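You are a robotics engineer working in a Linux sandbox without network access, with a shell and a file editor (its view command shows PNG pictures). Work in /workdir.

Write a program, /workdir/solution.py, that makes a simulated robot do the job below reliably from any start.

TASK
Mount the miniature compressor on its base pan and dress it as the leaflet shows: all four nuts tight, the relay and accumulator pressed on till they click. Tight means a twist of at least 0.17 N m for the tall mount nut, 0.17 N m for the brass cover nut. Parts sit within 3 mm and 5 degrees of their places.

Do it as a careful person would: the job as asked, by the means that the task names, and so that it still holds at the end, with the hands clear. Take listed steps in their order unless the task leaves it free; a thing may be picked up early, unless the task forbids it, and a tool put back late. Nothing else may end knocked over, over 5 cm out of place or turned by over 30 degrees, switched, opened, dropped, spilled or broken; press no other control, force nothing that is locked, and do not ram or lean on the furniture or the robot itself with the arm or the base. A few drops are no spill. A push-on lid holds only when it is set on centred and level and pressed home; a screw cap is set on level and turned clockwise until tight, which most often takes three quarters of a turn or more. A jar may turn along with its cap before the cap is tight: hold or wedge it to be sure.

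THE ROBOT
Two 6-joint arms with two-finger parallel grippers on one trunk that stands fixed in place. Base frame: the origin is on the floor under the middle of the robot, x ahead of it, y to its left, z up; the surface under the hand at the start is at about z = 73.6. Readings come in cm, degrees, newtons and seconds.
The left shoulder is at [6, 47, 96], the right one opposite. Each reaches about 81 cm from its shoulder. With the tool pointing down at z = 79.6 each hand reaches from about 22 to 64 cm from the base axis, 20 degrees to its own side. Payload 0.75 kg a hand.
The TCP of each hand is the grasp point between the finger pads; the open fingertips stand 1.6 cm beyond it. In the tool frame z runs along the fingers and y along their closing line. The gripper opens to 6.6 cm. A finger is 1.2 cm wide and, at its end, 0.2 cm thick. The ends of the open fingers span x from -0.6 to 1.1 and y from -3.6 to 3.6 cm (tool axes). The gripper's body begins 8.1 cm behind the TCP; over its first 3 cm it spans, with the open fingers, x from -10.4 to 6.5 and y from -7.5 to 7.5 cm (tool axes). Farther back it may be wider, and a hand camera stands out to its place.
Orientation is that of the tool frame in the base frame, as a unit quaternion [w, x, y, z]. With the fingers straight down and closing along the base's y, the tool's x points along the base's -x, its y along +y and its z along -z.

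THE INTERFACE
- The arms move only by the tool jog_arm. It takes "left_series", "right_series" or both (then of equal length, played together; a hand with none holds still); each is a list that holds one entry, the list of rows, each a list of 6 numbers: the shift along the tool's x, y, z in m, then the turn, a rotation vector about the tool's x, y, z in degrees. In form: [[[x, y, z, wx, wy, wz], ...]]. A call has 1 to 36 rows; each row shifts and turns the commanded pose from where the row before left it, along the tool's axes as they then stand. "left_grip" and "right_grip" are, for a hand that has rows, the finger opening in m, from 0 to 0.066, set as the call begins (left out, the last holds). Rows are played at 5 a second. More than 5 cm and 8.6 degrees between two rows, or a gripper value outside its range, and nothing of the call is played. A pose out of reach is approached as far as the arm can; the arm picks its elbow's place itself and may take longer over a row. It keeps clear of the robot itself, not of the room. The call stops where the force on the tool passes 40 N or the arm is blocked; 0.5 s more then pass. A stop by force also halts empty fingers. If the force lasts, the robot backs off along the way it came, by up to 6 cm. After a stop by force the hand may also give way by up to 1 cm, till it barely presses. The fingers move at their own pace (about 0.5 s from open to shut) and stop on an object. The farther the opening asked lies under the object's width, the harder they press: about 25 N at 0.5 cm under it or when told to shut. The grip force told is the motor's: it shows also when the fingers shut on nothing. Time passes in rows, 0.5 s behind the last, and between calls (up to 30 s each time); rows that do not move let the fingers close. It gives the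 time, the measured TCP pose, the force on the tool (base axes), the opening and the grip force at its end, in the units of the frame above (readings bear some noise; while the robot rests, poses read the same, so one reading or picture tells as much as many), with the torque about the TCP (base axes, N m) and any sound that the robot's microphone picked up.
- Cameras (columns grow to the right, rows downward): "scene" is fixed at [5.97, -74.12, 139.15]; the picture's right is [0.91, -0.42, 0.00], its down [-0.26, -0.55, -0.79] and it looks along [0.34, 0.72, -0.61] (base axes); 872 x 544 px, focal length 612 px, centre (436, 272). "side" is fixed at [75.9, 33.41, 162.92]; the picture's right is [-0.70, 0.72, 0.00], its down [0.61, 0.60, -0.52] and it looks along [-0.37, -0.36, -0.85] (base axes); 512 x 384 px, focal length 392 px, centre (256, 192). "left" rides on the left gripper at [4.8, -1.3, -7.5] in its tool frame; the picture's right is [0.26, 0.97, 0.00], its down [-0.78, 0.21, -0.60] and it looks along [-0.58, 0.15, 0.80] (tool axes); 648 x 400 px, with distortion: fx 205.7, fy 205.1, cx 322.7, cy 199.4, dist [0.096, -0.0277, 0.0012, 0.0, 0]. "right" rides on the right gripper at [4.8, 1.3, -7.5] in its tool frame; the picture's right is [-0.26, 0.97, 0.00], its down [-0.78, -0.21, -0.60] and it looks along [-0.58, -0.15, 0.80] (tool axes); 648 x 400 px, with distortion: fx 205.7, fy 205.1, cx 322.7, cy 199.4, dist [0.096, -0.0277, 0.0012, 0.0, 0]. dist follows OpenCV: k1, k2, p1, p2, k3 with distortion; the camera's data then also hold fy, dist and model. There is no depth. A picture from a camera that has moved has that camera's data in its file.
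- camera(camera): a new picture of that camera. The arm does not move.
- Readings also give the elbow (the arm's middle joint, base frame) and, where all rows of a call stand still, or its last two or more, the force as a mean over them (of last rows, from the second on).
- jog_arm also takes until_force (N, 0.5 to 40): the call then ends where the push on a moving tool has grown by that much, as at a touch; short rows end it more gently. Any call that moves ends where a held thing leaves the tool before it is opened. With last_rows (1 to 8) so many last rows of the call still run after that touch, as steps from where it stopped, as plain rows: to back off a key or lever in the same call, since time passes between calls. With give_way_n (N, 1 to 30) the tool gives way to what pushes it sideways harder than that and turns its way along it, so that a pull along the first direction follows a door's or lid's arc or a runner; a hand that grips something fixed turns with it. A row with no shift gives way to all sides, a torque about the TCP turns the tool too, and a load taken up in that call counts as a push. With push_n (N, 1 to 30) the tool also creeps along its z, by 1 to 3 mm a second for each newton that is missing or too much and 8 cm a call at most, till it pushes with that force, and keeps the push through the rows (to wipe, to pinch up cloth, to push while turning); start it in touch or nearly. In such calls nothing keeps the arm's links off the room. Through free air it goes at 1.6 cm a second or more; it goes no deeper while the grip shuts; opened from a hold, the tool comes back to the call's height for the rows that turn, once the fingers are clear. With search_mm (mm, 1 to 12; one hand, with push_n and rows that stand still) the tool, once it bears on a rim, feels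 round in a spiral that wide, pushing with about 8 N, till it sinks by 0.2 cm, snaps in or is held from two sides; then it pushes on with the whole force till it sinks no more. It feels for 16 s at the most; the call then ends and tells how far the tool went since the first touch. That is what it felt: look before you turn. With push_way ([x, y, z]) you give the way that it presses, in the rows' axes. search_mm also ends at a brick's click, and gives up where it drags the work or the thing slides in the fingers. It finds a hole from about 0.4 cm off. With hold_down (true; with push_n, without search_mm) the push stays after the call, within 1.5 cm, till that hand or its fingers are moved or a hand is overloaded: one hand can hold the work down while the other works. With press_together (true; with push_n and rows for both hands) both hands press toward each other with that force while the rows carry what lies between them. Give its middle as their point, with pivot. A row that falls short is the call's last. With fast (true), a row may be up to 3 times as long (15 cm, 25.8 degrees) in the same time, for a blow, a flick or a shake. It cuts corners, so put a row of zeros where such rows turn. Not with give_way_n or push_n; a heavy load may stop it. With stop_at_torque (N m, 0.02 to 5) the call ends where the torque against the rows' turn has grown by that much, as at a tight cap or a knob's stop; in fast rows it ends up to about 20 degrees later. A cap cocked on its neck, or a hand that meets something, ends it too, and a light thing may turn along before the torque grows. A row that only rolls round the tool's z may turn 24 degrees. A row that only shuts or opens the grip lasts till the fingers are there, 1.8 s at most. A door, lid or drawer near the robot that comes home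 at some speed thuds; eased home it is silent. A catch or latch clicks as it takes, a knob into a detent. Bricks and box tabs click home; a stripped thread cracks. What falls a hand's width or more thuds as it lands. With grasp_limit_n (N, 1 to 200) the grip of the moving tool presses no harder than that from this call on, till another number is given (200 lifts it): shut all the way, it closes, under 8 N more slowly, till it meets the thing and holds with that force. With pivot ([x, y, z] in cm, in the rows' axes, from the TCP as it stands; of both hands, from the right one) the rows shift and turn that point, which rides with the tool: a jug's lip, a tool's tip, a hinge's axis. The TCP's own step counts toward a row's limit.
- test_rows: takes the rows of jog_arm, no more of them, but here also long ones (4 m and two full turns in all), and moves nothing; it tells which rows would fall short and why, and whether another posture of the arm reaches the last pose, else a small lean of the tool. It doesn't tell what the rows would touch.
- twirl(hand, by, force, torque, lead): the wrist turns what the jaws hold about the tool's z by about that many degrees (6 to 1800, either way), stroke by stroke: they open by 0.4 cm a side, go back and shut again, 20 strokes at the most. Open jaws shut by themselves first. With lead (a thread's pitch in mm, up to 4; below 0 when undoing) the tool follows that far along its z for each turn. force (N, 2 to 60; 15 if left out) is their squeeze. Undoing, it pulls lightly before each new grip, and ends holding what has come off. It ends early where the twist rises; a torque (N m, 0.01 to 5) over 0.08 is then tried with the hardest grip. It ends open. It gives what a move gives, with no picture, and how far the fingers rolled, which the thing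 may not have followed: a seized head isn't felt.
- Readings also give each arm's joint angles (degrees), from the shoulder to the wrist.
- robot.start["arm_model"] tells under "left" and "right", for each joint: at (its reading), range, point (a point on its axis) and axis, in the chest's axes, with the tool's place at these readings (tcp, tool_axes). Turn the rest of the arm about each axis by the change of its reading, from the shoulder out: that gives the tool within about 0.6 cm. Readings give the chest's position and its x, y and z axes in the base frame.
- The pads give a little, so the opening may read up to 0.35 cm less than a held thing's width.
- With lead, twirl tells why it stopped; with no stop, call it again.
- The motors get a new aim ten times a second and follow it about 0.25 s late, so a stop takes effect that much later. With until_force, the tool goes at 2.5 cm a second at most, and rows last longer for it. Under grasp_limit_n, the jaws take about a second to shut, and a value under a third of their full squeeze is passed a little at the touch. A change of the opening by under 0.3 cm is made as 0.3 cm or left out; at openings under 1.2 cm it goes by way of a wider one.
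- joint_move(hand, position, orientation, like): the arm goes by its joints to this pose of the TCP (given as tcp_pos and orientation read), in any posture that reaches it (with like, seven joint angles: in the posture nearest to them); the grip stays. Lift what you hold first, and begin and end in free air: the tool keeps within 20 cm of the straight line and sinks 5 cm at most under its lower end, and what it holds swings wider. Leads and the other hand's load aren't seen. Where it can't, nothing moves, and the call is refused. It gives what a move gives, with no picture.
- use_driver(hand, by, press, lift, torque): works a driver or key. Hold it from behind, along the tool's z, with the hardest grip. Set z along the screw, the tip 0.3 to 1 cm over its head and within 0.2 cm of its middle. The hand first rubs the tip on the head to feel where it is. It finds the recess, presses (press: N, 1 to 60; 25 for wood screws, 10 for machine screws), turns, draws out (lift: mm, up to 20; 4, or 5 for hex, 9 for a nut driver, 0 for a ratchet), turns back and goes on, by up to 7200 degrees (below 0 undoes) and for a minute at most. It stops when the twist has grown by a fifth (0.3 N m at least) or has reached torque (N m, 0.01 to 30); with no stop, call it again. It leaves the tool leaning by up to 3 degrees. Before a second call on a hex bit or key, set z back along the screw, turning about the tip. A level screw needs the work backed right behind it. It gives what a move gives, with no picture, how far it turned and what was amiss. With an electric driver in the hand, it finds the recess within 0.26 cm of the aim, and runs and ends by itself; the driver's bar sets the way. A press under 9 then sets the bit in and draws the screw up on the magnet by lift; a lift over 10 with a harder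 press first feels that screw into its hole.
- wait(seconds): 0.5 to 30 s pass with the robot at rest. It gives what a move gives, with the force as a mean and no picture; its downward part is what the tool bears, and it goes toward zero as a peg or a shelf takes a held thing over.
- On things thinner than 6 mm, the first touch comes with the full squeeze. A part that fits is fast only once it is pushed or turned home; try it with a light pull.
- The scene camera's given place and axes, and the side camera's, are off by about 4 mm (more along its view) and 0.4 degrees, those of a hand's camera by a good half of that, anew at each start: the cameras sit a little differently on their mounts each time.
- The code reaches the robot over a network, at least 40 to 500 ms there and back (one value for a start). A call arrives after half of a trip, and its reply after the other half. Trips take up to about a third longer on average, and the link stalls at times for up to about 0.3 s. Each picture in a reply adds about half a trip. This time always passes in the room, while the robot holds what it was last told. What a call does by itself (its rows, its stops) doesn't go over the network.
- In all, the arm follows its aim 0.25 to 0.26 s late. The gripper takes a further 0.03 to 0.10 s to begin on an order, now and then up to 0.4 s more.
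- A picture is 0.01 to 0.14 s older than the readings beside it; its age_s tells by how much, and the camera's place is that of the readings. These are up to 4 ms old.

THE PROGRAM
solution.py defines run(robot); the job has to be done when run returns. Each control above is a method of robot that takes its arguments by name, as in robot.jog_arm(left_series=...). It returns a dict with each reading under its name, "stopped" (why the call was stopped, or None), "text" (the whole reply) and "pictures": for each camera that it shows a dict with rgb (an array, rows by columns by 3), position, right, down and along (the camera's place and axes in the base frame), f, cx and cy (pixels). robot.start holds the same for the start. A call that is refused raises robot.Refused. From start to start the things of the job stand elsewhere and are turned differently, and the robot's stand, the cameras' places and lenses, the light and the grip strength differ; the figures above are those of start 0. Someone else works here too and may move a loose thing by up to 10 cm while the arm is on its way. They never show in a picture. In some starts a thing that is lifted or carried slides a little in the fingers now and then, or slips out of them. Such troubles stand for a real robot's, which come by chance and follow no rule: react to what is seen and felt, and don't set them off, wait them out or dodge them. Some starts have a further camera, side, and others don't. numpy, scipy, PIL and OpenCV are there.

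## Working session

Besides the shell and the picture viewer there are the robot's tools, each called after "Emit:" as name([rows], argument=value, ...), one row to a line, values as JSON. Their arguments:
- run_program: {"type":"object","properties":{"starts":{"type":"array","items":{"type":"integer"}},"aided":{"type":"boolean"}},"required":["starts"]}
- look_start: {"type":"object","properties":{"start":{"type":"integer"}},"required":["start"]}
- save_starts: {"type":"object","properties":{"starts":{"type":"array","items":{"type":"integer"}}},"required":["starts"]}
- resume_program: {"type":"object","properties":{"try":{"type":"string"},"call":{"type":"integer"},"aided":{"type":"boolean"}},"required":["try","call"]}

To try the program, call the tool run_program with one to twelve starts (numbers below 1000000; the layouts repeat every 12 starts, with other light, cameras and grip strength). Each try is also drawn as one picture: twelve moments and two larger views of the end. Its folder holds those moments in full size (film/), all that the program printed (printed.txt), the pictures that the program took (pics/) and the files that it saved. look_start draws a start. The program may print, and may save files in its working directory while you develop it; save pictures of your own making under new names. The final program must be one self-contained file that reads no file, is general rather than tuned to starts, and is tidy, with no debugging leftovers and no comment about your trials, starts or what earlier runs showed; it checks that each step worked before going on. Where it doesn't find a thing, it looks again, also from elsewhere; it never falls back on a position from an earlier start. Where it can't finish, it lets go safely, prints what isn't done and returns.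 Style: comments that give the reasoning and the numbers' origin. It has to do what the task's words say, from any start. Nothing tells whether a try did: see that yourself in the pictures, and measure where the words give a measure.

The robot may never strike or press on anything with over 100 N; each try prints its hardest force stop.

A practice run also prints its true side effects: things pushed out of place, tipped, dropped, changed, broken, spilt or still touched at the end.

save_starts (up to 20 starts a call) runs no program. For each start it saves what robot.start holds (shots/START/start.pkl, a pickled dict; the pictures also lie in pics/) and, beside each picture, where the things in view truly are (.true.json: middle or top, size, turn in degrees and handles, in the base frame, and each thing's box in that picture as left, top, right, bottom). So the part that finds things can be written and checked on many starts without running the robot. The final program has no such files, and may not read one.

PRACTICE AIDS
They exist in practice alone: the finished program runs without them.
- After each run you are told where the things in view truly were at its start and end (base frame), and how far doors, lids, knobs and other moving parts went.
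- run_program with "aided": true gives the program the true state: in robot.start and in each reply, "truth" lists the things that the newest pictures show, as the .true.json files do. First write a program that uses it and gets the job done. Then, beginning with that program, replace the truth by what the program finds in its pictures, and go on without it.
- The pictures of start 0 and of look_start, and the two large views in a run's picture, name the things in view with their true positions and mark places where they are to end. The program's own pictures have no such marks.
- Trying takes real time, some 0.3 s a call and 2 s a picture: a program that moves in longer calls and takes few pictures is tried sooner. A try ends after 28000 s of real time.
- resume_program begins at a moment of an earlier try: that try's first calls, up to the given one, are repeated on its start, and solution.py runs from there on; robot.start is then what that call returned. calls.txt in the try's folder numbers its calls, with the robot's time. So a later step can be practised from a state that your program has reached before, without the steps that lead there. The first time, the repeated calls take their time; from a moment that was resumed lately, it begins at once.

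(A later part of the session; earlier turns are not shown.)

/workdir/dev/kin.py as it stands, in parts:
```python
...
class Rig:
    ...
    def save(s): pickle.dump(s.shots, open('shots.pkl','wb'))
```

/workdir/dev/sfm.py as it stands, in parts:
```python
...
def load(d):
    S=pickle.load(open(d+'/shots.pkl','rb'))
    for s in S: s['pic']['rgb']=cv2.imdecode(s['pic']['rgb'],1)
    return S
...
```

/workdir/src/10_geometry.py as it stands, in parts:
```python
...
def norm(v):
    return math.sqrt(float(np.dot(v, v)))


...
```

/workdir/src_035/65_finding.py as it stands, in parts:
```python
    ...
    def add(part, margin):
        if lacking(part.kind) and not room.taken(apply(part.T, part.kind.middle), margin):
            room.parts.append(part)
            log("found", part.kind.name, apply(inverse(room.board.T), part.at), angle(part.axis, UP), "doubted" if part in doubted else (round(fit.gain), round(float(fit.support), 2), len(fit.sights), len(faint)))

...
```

```bash
cd /workdir && cat src/60_room.py; python3 - <<'E'
import json,glob
names=set()
for p in sorted(glob.glob('shots/2/**/*.true.json',recursive=True)):
    d=json.load(open(p))
    for t in (d if isinstance(d,list) else d.get('things',d)):
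        names.add(t['name'])
print(names)
E
grep -n -i "washer\|spare\|tan \|decoy\|cork\|stray" solution.py | head
```

```text
# ---------------------------------------------------------------------------------------------
# What is known of the room, and where a hand has space in it.
# ---------------------------------------------------------------------------------------------

# The front of the beam on which the arms stand, as test_rows shows it, with 1 cm to spare.
BEAM = np.array(slab([18.7], np.arange(-54, 54.1, 1.2), (75, 78, 81, 84.5)) + slab([16], np.arange(-54, 54.1, 2), [84.5]))


class Room:
    def __init__(self):
        self.board, self.pan, self.parts = None, None, []
        self.clutter = np.zeros((0, 3))    # points on the leaflet and on whatever else stands around
        self.workplace = None              # the pose at which the pan is to be worked on
        self.lane = np.zeros((0, 3))       # points over which the compressor is to be slid
        self.barred = []                   # tool poses on the way to which a hand has met something

    @property
    def holder(self):
        """Points round the post that is fixed to the board."""
        return apply(self.board.T, ring(1.3, 0, 8, HOLDER))

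    def things(self, without=()):
        return [thing for thing in (self.board, self.pan, *self.parts) if thing and thing not in without]

    def loose(self, kind=None):
        return [part for part in self.parts if not part.parent and kind in (None, part.kind)]

    def lacks(self, kind):
        return sum(part.kind is kind for part in self.parts) < kind.count

    def admit(self, part):
        """Add a part, if the kit lacks it and its place is free. Returns whether that is so."""
        welcome = self.lacks(part.kind) and not self.taken(apply(part.T, part.kind.middle), 0.3)
        if welcome:
            self.parts.append(part)
        return welcome

    def forget(self, *parts):
        self.parts = [part for part in self.parts if part not in parts]

    def mishaps(self, tool, within):
        """How often a hand has failed to get to about this pose."""
        return sum(norm((tool - T)[:3, 3]) < within and norm(rotvec(inverse(T) @ tool)) < 15 for T in self.barred)

    def move(self, thing, T):
        """Note a thing's new pose, and with it that of all that is mounted on it."""
        for part in self.parts:
            if part.parent is thing:
                self.move(part, T @ inverse(thing.T) @ part.T)
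        thing.T = T

    def leeway(self, points, workplace, margin=3.0):
        """How far points lie outside the pan's way to a workplace, with 1 cm to spare for its
        swerving and a margin round the workplace, where the unit would be in the gripper's way."""
        gaps = []
        for share in np.linspace(0, 1, 9):
            own = apply(inverse(between(self.pan.T, workplace, share)), points)[..., :2]
            gaps.append(np.linalg.norm(np.maximum(np.abs(own) - PAN_HALF, 0), axis=-1) - (margin if share == 1 else 1))
        return np.min(gaps, axis=0)

    def obstructs(self, kind, T, workplace):
        """Whether a part at T would be in the pan's way."""
        return self.leeway(apply(T, kind.shape.skin), workplace, 1.2 if kind is COMPRESSOR else 3).min() < 0

    def over_pan(self, points):
        return (np.abs(apply(inverse(self.pan.T), points)[..., :2]) < PAN_HALF).all(-1)

    def ground(self, points):
        """The height under these points of the pan's floor, the board or the table."""
        own = apply(inverse(self.board.T), points)
        above = -BOARD_THICKNESS * (np.abs(own[..., :2]) > BOARD_HALF).any(-1)
        return np.asarray(points)[..., 2] - own[..., 2] + np.where(self.over_pan(points), PAN_FLOOR, above)

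    def taken(self, point, margin):
        """Whether a known thing fills the place."""
        return (np.linalg.norm((self.clutter - point)[:, :2], axis=1).min(initial=9) < 1.2
                or any((solid.faces @ [*apply(inverse(thing.T), point), 1]).max() < margin
                       for thing in self.things() for solid in thing.shape.solids))

    def sights(self, views, thing, centre=None, radius=None):
        centre = thing.at if centre is None else centre
        radius = radius or np.linalg.norm(thing.shape.skin, axis=1).max()
        return [Sight(view, centre, radius, self.things([thing])) for view in views]


class Space:
    """The free space for a hand, as the room stands now."""

    def __init__(self, room, without=()):
        self.room = room
        self.points = np.vstack([BEAM, room.clutter] + [apply(thing.T, thing.shape.skin) for thing in room.things(without)])

    def clearance(self, T, opening, load=()):
        """The least distance from everything of the hand and of further solids in the tool frame."""
        solids, own = [*gripper(opening), *load], apply(inverse(T), self.points)
        corners = apply(T, np.vstack([solid.corners for solid in solids]))
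        firsts = np.cumsum([0] + [len(solid.corners) for solid in solids])
        heights = corners[:, 2] - self.room.ground(corners)
        # Plain things such as cloth give no spots, so over the rest of the table the hand's body keeps 4 cm higher.
        body = slice(firsts[2], firsts[6])
        places = apply(inverse(self.room.board.T), corners[body])[:, :2]
        beyond = np.minimum((np.abs(places) - BOARD_HALF).max(1) - 2, places[:, 0] + BOARD_HALF[0] + 4)
        heights[body] -= np.clip(1.5 * beyond, 0, 4)
        gaps = np.minimum(distances(solids, own[(np.abs(own - [-2, 0, -6]) < [16, 13, 20]).all(1)]),
                          np.minimum.reduceat(heights, firsts[:-1]))
        gaps[2:6] -= 0.3    # the body is known less well than the fingers
        return gaps.min()


def strain(arm, T):
    """How awkward a tool pose is for an arm: 0 well inside the joints' ranges, infinite out of reach."""
    true, q = arm.chain.solve(inverse(arm.base) @ T), arm.joints_for(T)
    true[4] = q[4]    # the robot plans its rows by the readings, so the wrist has to be bent in these
    if (true < JOINT_LOW).any() or (true > JOINT_HIGH).any():
        return math.inf
    slack = np.minimum(q - JOINT_LOW, JOINT_HIGH - q)
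    return float((np.clip(1 - slack / 20, 0, 1) ** 2).sum()) + 0.3 * (q[5] / 170) ** 2 + (q[3] / 120) ** 2


def opening_for(kind, hold, slack=1.4):
    return min(FULLY_OPEN, kind.width(hold) + slack)


def backed_off(tool, distance):
    """The tool drawn back along its fingers and a little upward."""
    return shifted(tool, distance * unit(UP - 2 * tool[:3, 2]))


class Stance:
    """A pose of a part, with the best tool pose and its cost for each arm and each hold. The
    tool must also reach rise cm higher and reserve cm farther, and have room to back off. passing
    tells that the part may not stay here."""

    def __init__(self, kind, T, space, arms, rise=2.0, most_lean=56, slack=1.4, extra_cost=lambda arm, tool: 0,
                 passing=False, reserve=0.8):
        if len(kind.spins) > 1 and abs(T[2, 2]) < 0.99:
            level = unit(np.cross(UP, T[:3, 2]))
            T = pose(np.column_stack([np.cross(level, T[:3, 2]), level, T[:3, 2]]), T[:3, 3])
        self.kind, self.T, self.space, self.arms, self.passing = kind, T, space, arms, passing
        self.rise, self.reserve, self.most_lean, self.slack, self.extra_cost = rise, reserve, most_lean, slack, extra_cost

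    def best_tool(self, arm, hold, leniency=0.0):
        """(cost, tool pose) for one way of holding the part. A part that is already in the hand
        is never held quite as planned, so the tool may then lean by leniency degrees more, and use
        up the few millimetres of reach and of clearance that a plan keeps in reserve."""
        if len(self.kind.spins) > 1 and abs(hold[1, 2]) < 0.7:
            hold = hold @ pose(rot_z(heading(hold[1]) - 90))
        options = []
        for tool in self.T @ np.array(self.kind.spins) @ inverse(hold):
            lean = math.degrees(math.acos(max(-1.0, min(1.0, -tool[2, 2]))))
            # The fingers close nearly level, or one of them would meet the ground first.
            if lean <= self.most_lean + leniency and abs(tool[2, 1]) < 0.45:
                cost = strain(arm, tool)
                if cost < math.inf:
                    reserve = 0 if leniency else self.reserve * tool[:3, 2] * [1, 1, 0]
                    cost = max(strain(arm, shifted(tool, rise * UP + reserve)) for rise in (0, self.rise)) + self.extra_cost(arm, tool)
                    cost += 0.6 * arm.overreach(tool) if self.kind is COMPRESSOR else 0
                    cost += 5 * self.space.room.mishaps(tool, self.kind.standoff + 2)
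                    options.append((cost + (lean / 50) ** 2 + 2 * abs(tool[2, 1]), tool))
        best, opening = (math.inf, None), opening_for(self.kind, hold, self.slack)
        for cost, tool in sorted(options, key=lambda option: option[0]):
            if cost >= best[0]:
                break
            gap = self.space.clearance(tool, opening, gripper(min(opening, self.kind.width(hold)))[:2])
            cost += 8 * max(0.0, 0.4 - gap) if gap > (-0.2 if leniency else 0.05) else math.inf
            away = (backed_off(tool, 0.5 * self.kind.standoff), backed_off(tool, self.kind.standoff), shifted(tool, 2 * UP))
            if cost < best[0] and all(self.space.clearance(T, opening) > min(gap, 0.3) - 0.2 for T in away):
                best = cost, tool
        return best

    def costs(self):
        return np.array([[self.best_tool(arm, hold)[0] for hold in self.kind.holds] for arm in self.arms])


def cheapest_route(start, goals, stops):
    """The first leg (arm, hold, stance) of the cheapest way from start to one of the goals,
    setting the part down and taking it anew at any of the stops. None if there is none."""
    def leg(a, b):
        costs = a.costs + b.costs
        arm, hold = np.unravel_index(costs.argmin(), costs.shape)
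        return 1.5 + costs.min(), (a.arms[arm], a.kind.holds[hold], b)

    to_go = dict.fromkeys(goals, 0.0)
    for _ in range(4):
        for stop in stops:
            if stop not in goals:
                to_go[stop] = min((leg(stop, other)[0] + rest for other, rest in to_go.items()), default=math.inf)
    cost, first = min(((leg(start, other)[0] + rest, leg(start, other)[1]) for other, rest in to_go.items()),
                      key=lambda option: option[0], default=(math.inf, None))
    return first if cost < math.inf else None


{'tall mount nut', 'black rubber mount', 'beige kit board', 'red rubber bush', 'suction accumulator', 'brass cover nut', 'blue start relay', 'miniature compressor', 'round terminal cover', 'overload protector'}
1058:# The front of the beam on which the arms stand, as test_rows shows it, with 1 cm to spare.
1106:        """How far points lie outside the pan's way to a workplace, with 1 cm to spare for its
1355:# For each kind, the most distinct first: its usual tint, and how far that strays with the light.
2020:        """What may be asked of the pan's pose, the most first; each gives the cm to spare. Where no
```

```bash
cd /workdir/runs/041_start88 && cat printed.txt | tail -20 && ls pics | sort -n | head -8 && cat $(ls pics/*.json | sort -V | sed -n 20p) | head -c 1200; ls pics/*.png | wc -l; ls /workdir/dev
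```

```text
Step 1 of 15: the rubber mount is in place.
Step 2 of 15: the rubber mount is in place.
Step 3 of 15: the rubber mount is in place.
Step 4 of 15: the compressor is in place.
Step 5 of 15: the red bush is in place.
Step 6 of 15: the red bush is in place.
Step 7 of 15: the red bush is in place.
Step 8 of 15: the tall nut is in place.
Trying again, as the tall nut is not in the fingers.
Trying again, as the tall nut has slid in the fingers.
Trying again, as the right hand was stopped on its way.
Trying again, as the tall nut is not in the fingers.
Trying again, as the tall nut is not in the fingers.
Stopped, as the right hand was stopped on its way.
Trying again, as the right hand was stopped on its way.
Not mounted: tall nut, tall nut, accumulator, protector, relay, cover, brass nut.
000_left.json
000_left.png
000_right.json
000_right.png
000_scene.json
000_scene.png
000_side.json
000_side.png
{"position": [36.59, -48.74, 107.91], "right": [-0.0338, 0.9925, 0.1176], "down": [0.567, -0.0779, 0.8201], "along": [0.823, 0.0944, -0.5601], "f": 205.7, "cx": 322.7, "cy": 199.4, "fy": 205.1, "dist": [0.096, -0.0277, 0.0012, 0.0, 0], "model": "radial", "age_s": 0.082}668
acc.py
ba2.py
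ba3.py
bp0.pkl
bp1.pkl
bp10.pkl
bp11.pkl
bp2.pkl
bp3.pkl
bp4.pkl
bp5.pkl
bp6.pkl
bp7.pkl
bp8.pkl
bp9.pkl
carve.py
close0.pkl
dd.py
devlib.py
dry.py
e1.py
e10.py
e11.py
e12.py
e13.py
e2.py
e3.py
e4.py
e5.py
e6.py
e7.py
e8.py
e9.py
env.py
ff
fitkin.py
kin.py
lag.npy
lag.py
lay.py
main.py
meas.py
occ.npy
plot.py
poses.py
q.py
room0.pkl
room1.pkl
room10.pkl
room11.pkl
room2.pkl
room3.pkl
room4.pkl
room5.pkl
room6.pkl
room7.pkl
room8.pkl
room9.pkl
sfm.py
snap
st.py
st2.py
stiff.py
t1.py
t10.py
t11.py
t12.py
t2.py
t3.py
t4.py
t5.py
t6.py
t7.py
t8.py
t9.py
tb.py
tf.py
tips.py
tips2.py
tl.py
tmpb.py
troute.py
x1.py
x_clear.py
xlib.py
```

```bash
cd /workdir/runs/041_start88 && python3 - <<'E'
import glob,os,json,numpy as np,cv2
from PIL import Image,ImageDraw
P=np.array([49.7,-49.3,76.1])
out=[]
for p in sorted(glob.glob('pics/*_right.png'),key=lambda p:int(os.path.basename(p).split('_')[0])):
    n=int(os.path.basename(p).split('_')[0])
    if n<100 or n>960: continue
    c=json.load(open(p[:-4]+'.json'))
    R=np.array([c['right'],c['down'],c['along']]);v=R@(P-c['position'])
    if v[2]<3: continue
    x,y=v[:2]/v[2];r2=x*x+y*y
    if r2>2.5: continue
    k=1+.096*r2-.0277*r2*r2
    u,w=c['cx']+c['f']*x*k,c['cy']+c['f']*y*k
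    if 10<u<638 and 5<w<330 and np.linalg.norm(v)<45: out.append((n,p,u,w,np.linalg.norm(v)))
print([(o[0],round(o[4])) for o in out])
out=out[:80]
W=Image.new('RGB',(160*10,160*((len(out)+9)//10)))
for i,(n,p,u,w,d) in enumerate(out):
    h=max(30,205*6/d)
    im=Image.open(p).convert('RGB').crop((u-h,w-h,u+h,w+h)).resize((160,160),Image.BICUBIC)
    ImageDraw.Draw(im).text((2,2),str(n),fill=(255,0,0))
    W.paste(im,((i%10)*160,(i//10)*160))
W.save('/tmp/n88.png')
E
```

```text
[(149, 34), (151, 39), (153, 33), (156, 44), (158, 38), (160, 40), (176, 43), (180, 37), (186, 41), (244, 34), (246, 39), (248, 33), (250, 44), (252, 38), (255, 41), (270, 43), (274, 37), (315, 36), (317, 40), (376, 40), (460, 40), (477, 36), (482, 35), (496, 35), (499, 28), (501, 27), (504, 22), (511, 30), (517, 40), (519, 36), (522, 26), (537, 20), (553, 43), (603, 41), (684, 41), (775, 41), (850, 41), (881, 37), (923, 36), (950, 13), (952, 13), (954, 13), (956, 13)]
```

View /tmp/n88.png

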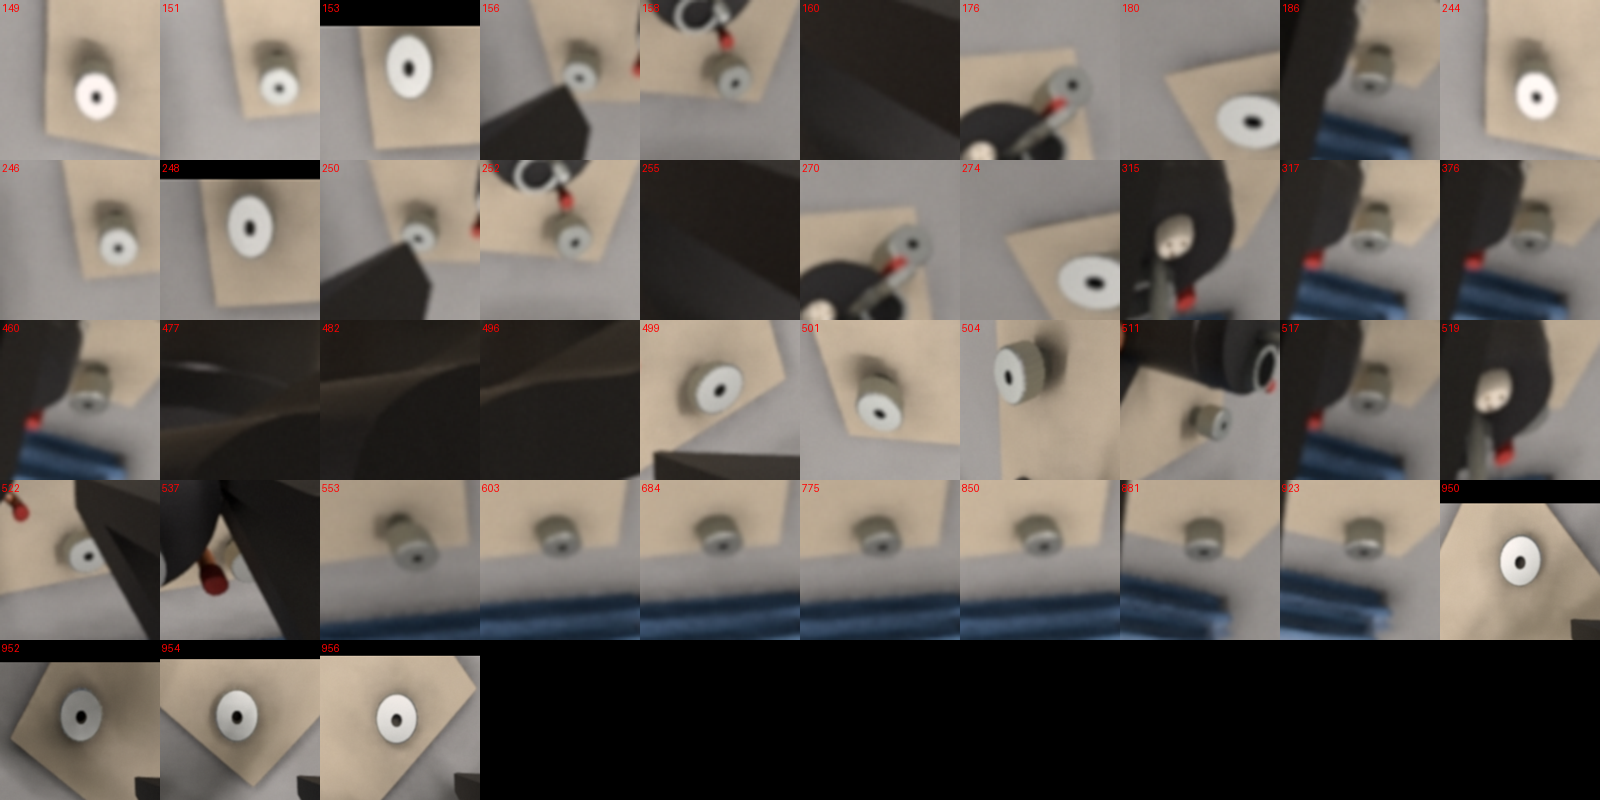

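```bash
cd /workdir/runs/041_start88 && sed -n 505,590p calls.txt | cut -c1-200 | column -c 200; python3 - <<'E'
import glob,os,json
from PIL import Image,ImageDraw
f=[p for p in sorted(glob.glob('pics/*.png'),key=lambda p:int(os.path.basename(p).split('_')[0])) if 537<=int(os.path.basename(p).split('_')[0])<=606]
print(f)
W=Image.new('RGB',(432*4,267*((len(f)+3)//4)))
for i,p in enumerate(f):
    im=Image.open(p).convert('RGB').resize((432,267));ImageDraw.Draw(im).text((2,2),p,fill=(255,0,0))
    W.paste(im,((i%4)*432,(i//4)*267))
W.save('/tmp/m88.png')
E
```

```text
['pics/537_right.png', 'pics/539_right.png', 'pics/553_right.png', 'pics/556_left.png', 'pics/558_left.png', 'pics/561_left.png', 'pics/564_left.png', 'pics/567_left.png', 'pics/574_left.png', 'pics/587_right.png', 'pics/589_right.png', 'pics/593_right.png', 'pics/595_right.png', 'pics/597_right.png', 'pics/599_right.png', 'pics/601_right.png', 'pics/603_right.png', 'pics/606_right.png']bash: column: command not found
```

View /tmp/m88.png

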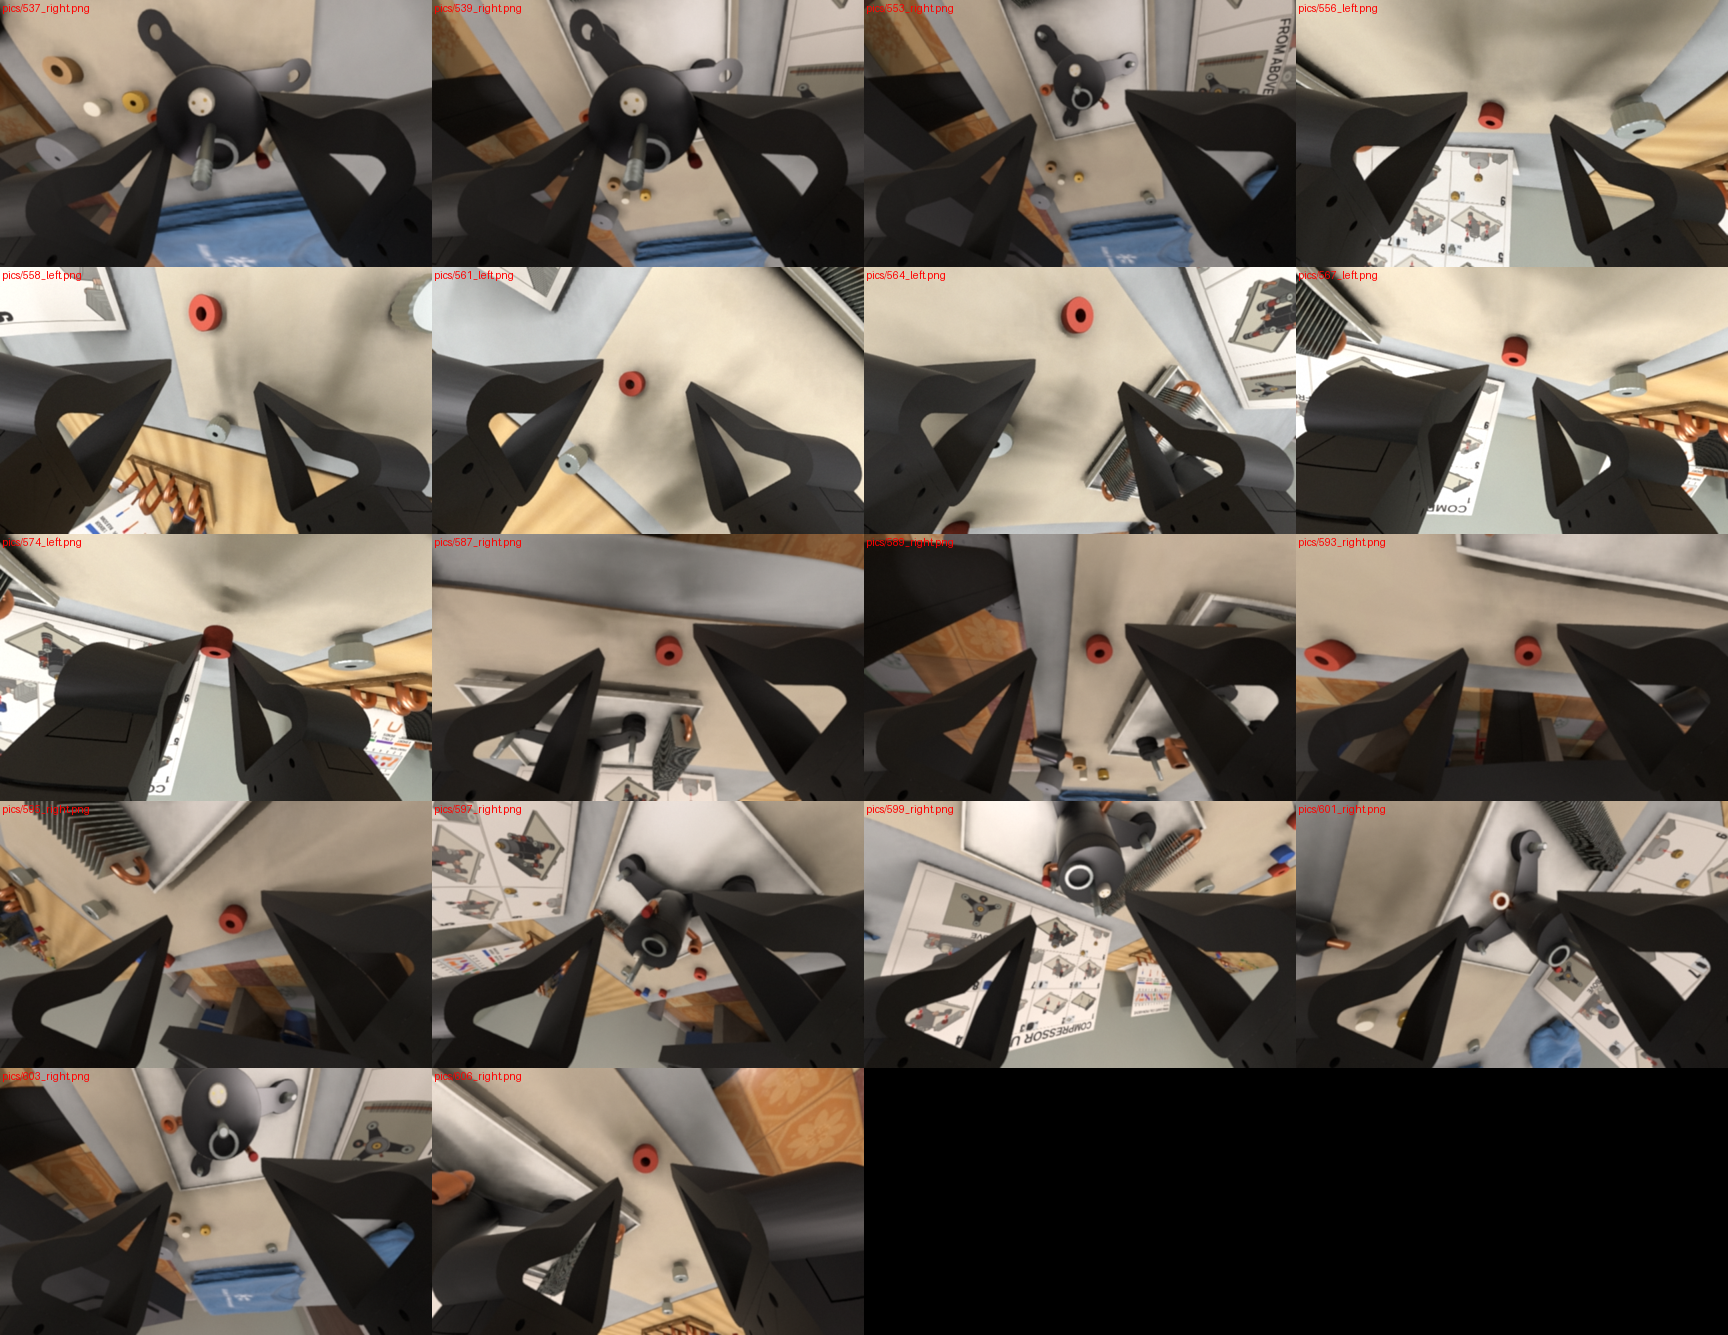

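```bash
cd /workdir/runs/041_start88 && sed -n 520,580p calls.txt | cut -c1-120 | paste - - - ; python3 - <<'E'
import glob,os,json,numpy as np,cv2
from PIL import Image,ImageDraw
def ortho(n,h,z=74.8):
    p='pics/%d_%s.png'%(n,h);c=json.load(open(p[:-4]+'.json'))
    im=cv2.imread(p)[:,:,::-1]
    ys,xs=np.meshgrid(np.arange(-15,-65,-.1),np.arange(62,18,-.1))
    P=np.stack([xs,ys,np.full_like(xs,z)],-1)
    R=np.array([c['right'],c['down'],c['along']]);v=(P-c['position'])@R.T
    x,y=v[...,0]/v[...,2],v[...,1]/v[...,2];r2=x*x+y*y;k=1+.096*r2-.0277*r2*r2
    u=np.where((v[...,2]>0)&(r2<3.5),c['cx']+c['f']*x*k,-1);w=c['cy']+c['f']*y*k
    o=Image.fromarray(cv2.remap(np.ascontiguousarray(im),u.astype('f4'),w.astype('f4'),cv2.INTER_CUBIC))
    ImageDraw.Draw(o).text((2,2),p,fill=(255,0,0));return o
L=[(539,'right'),(553,'right'),(589,'right'),(601,'right'),(603,'right'),(684,'right')]
W=Image.new('RGB',(1500,880))
for i,a in enumerate(L): W.paste(ortho(*a),((i%3)*500,(i//3)*440))
W.save('/tmp/o88.png')
E
```

```text
520 1214.0 s jog_arm	521 1215.7 s jog_arm	522 1215.9 s camera
523 1223.1 s jog_arm	524 1224.9 s jog_arm	525 1226.2 s jog_arm
526 1227.6 s jog_arm	527 1229.0 s jog_arm	528 1230.5 s jog_arm
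529 1232.1 s jog_arm	530 1233.9 s jog_arm	531 1236.5 s jog_arm
532 1242.0 s jog_arm	533 1247.5 s jog_arm	534 1247.8 s camera
535 1253.1 s jog_arm	536 1253.6 s camera	537 1261.8 s jog_arm
538 1264.9 s jog_arm	539 1266.0 s joint_move	540 1266.3 s camera
541 1270.9 s jog_arm	542 1271.1 s camera	543 1278.0 s jog_arm
544 1278.2 s camera	545 1283.0 s jog_arm	546 1283.3 s camera
547 1288.2 s jog_arm	548 1288.5 s camera	549 1293.3 s jog_arm
550 1293.6 s camera	551 1295.7 s jog_arm	552 1303.0 s jog_arm
553 1303.3 s camera	554 1305.2 s jog_arm	555 1307.4 s jog_arm
556 1310.4 s jog_arm	557 1312.6 s jog_arm	558 1312.9 s camera
559 1319.2 s jog_arm	560 1320.2 s joint_move	561 1320.5 s camera
562 1322.6 s jog_arm	563 1323.6 s jog_arm	564 1324.7 s jog_arm
565 1325.7 s jog_arm	566 1327.1 s jog_arm	567 1328.5 s jog_arm
568 1328.7 s camera	569 1330.3 s jog_arm	570 1331.7 s jog_arm
571 1333.1 s jog_arm	572 1334.5 s jog_arm	573 1335.9 s jog_arm
574 1337.6 s jog_arm	575 1339.2 s jog_arm	576 1341.8 s jog_arm
577 1342.1 s camera	578 1348.3 s jog_arm	579 1353.6 s jog_arm
580 1355.3 s jog_arm		
```

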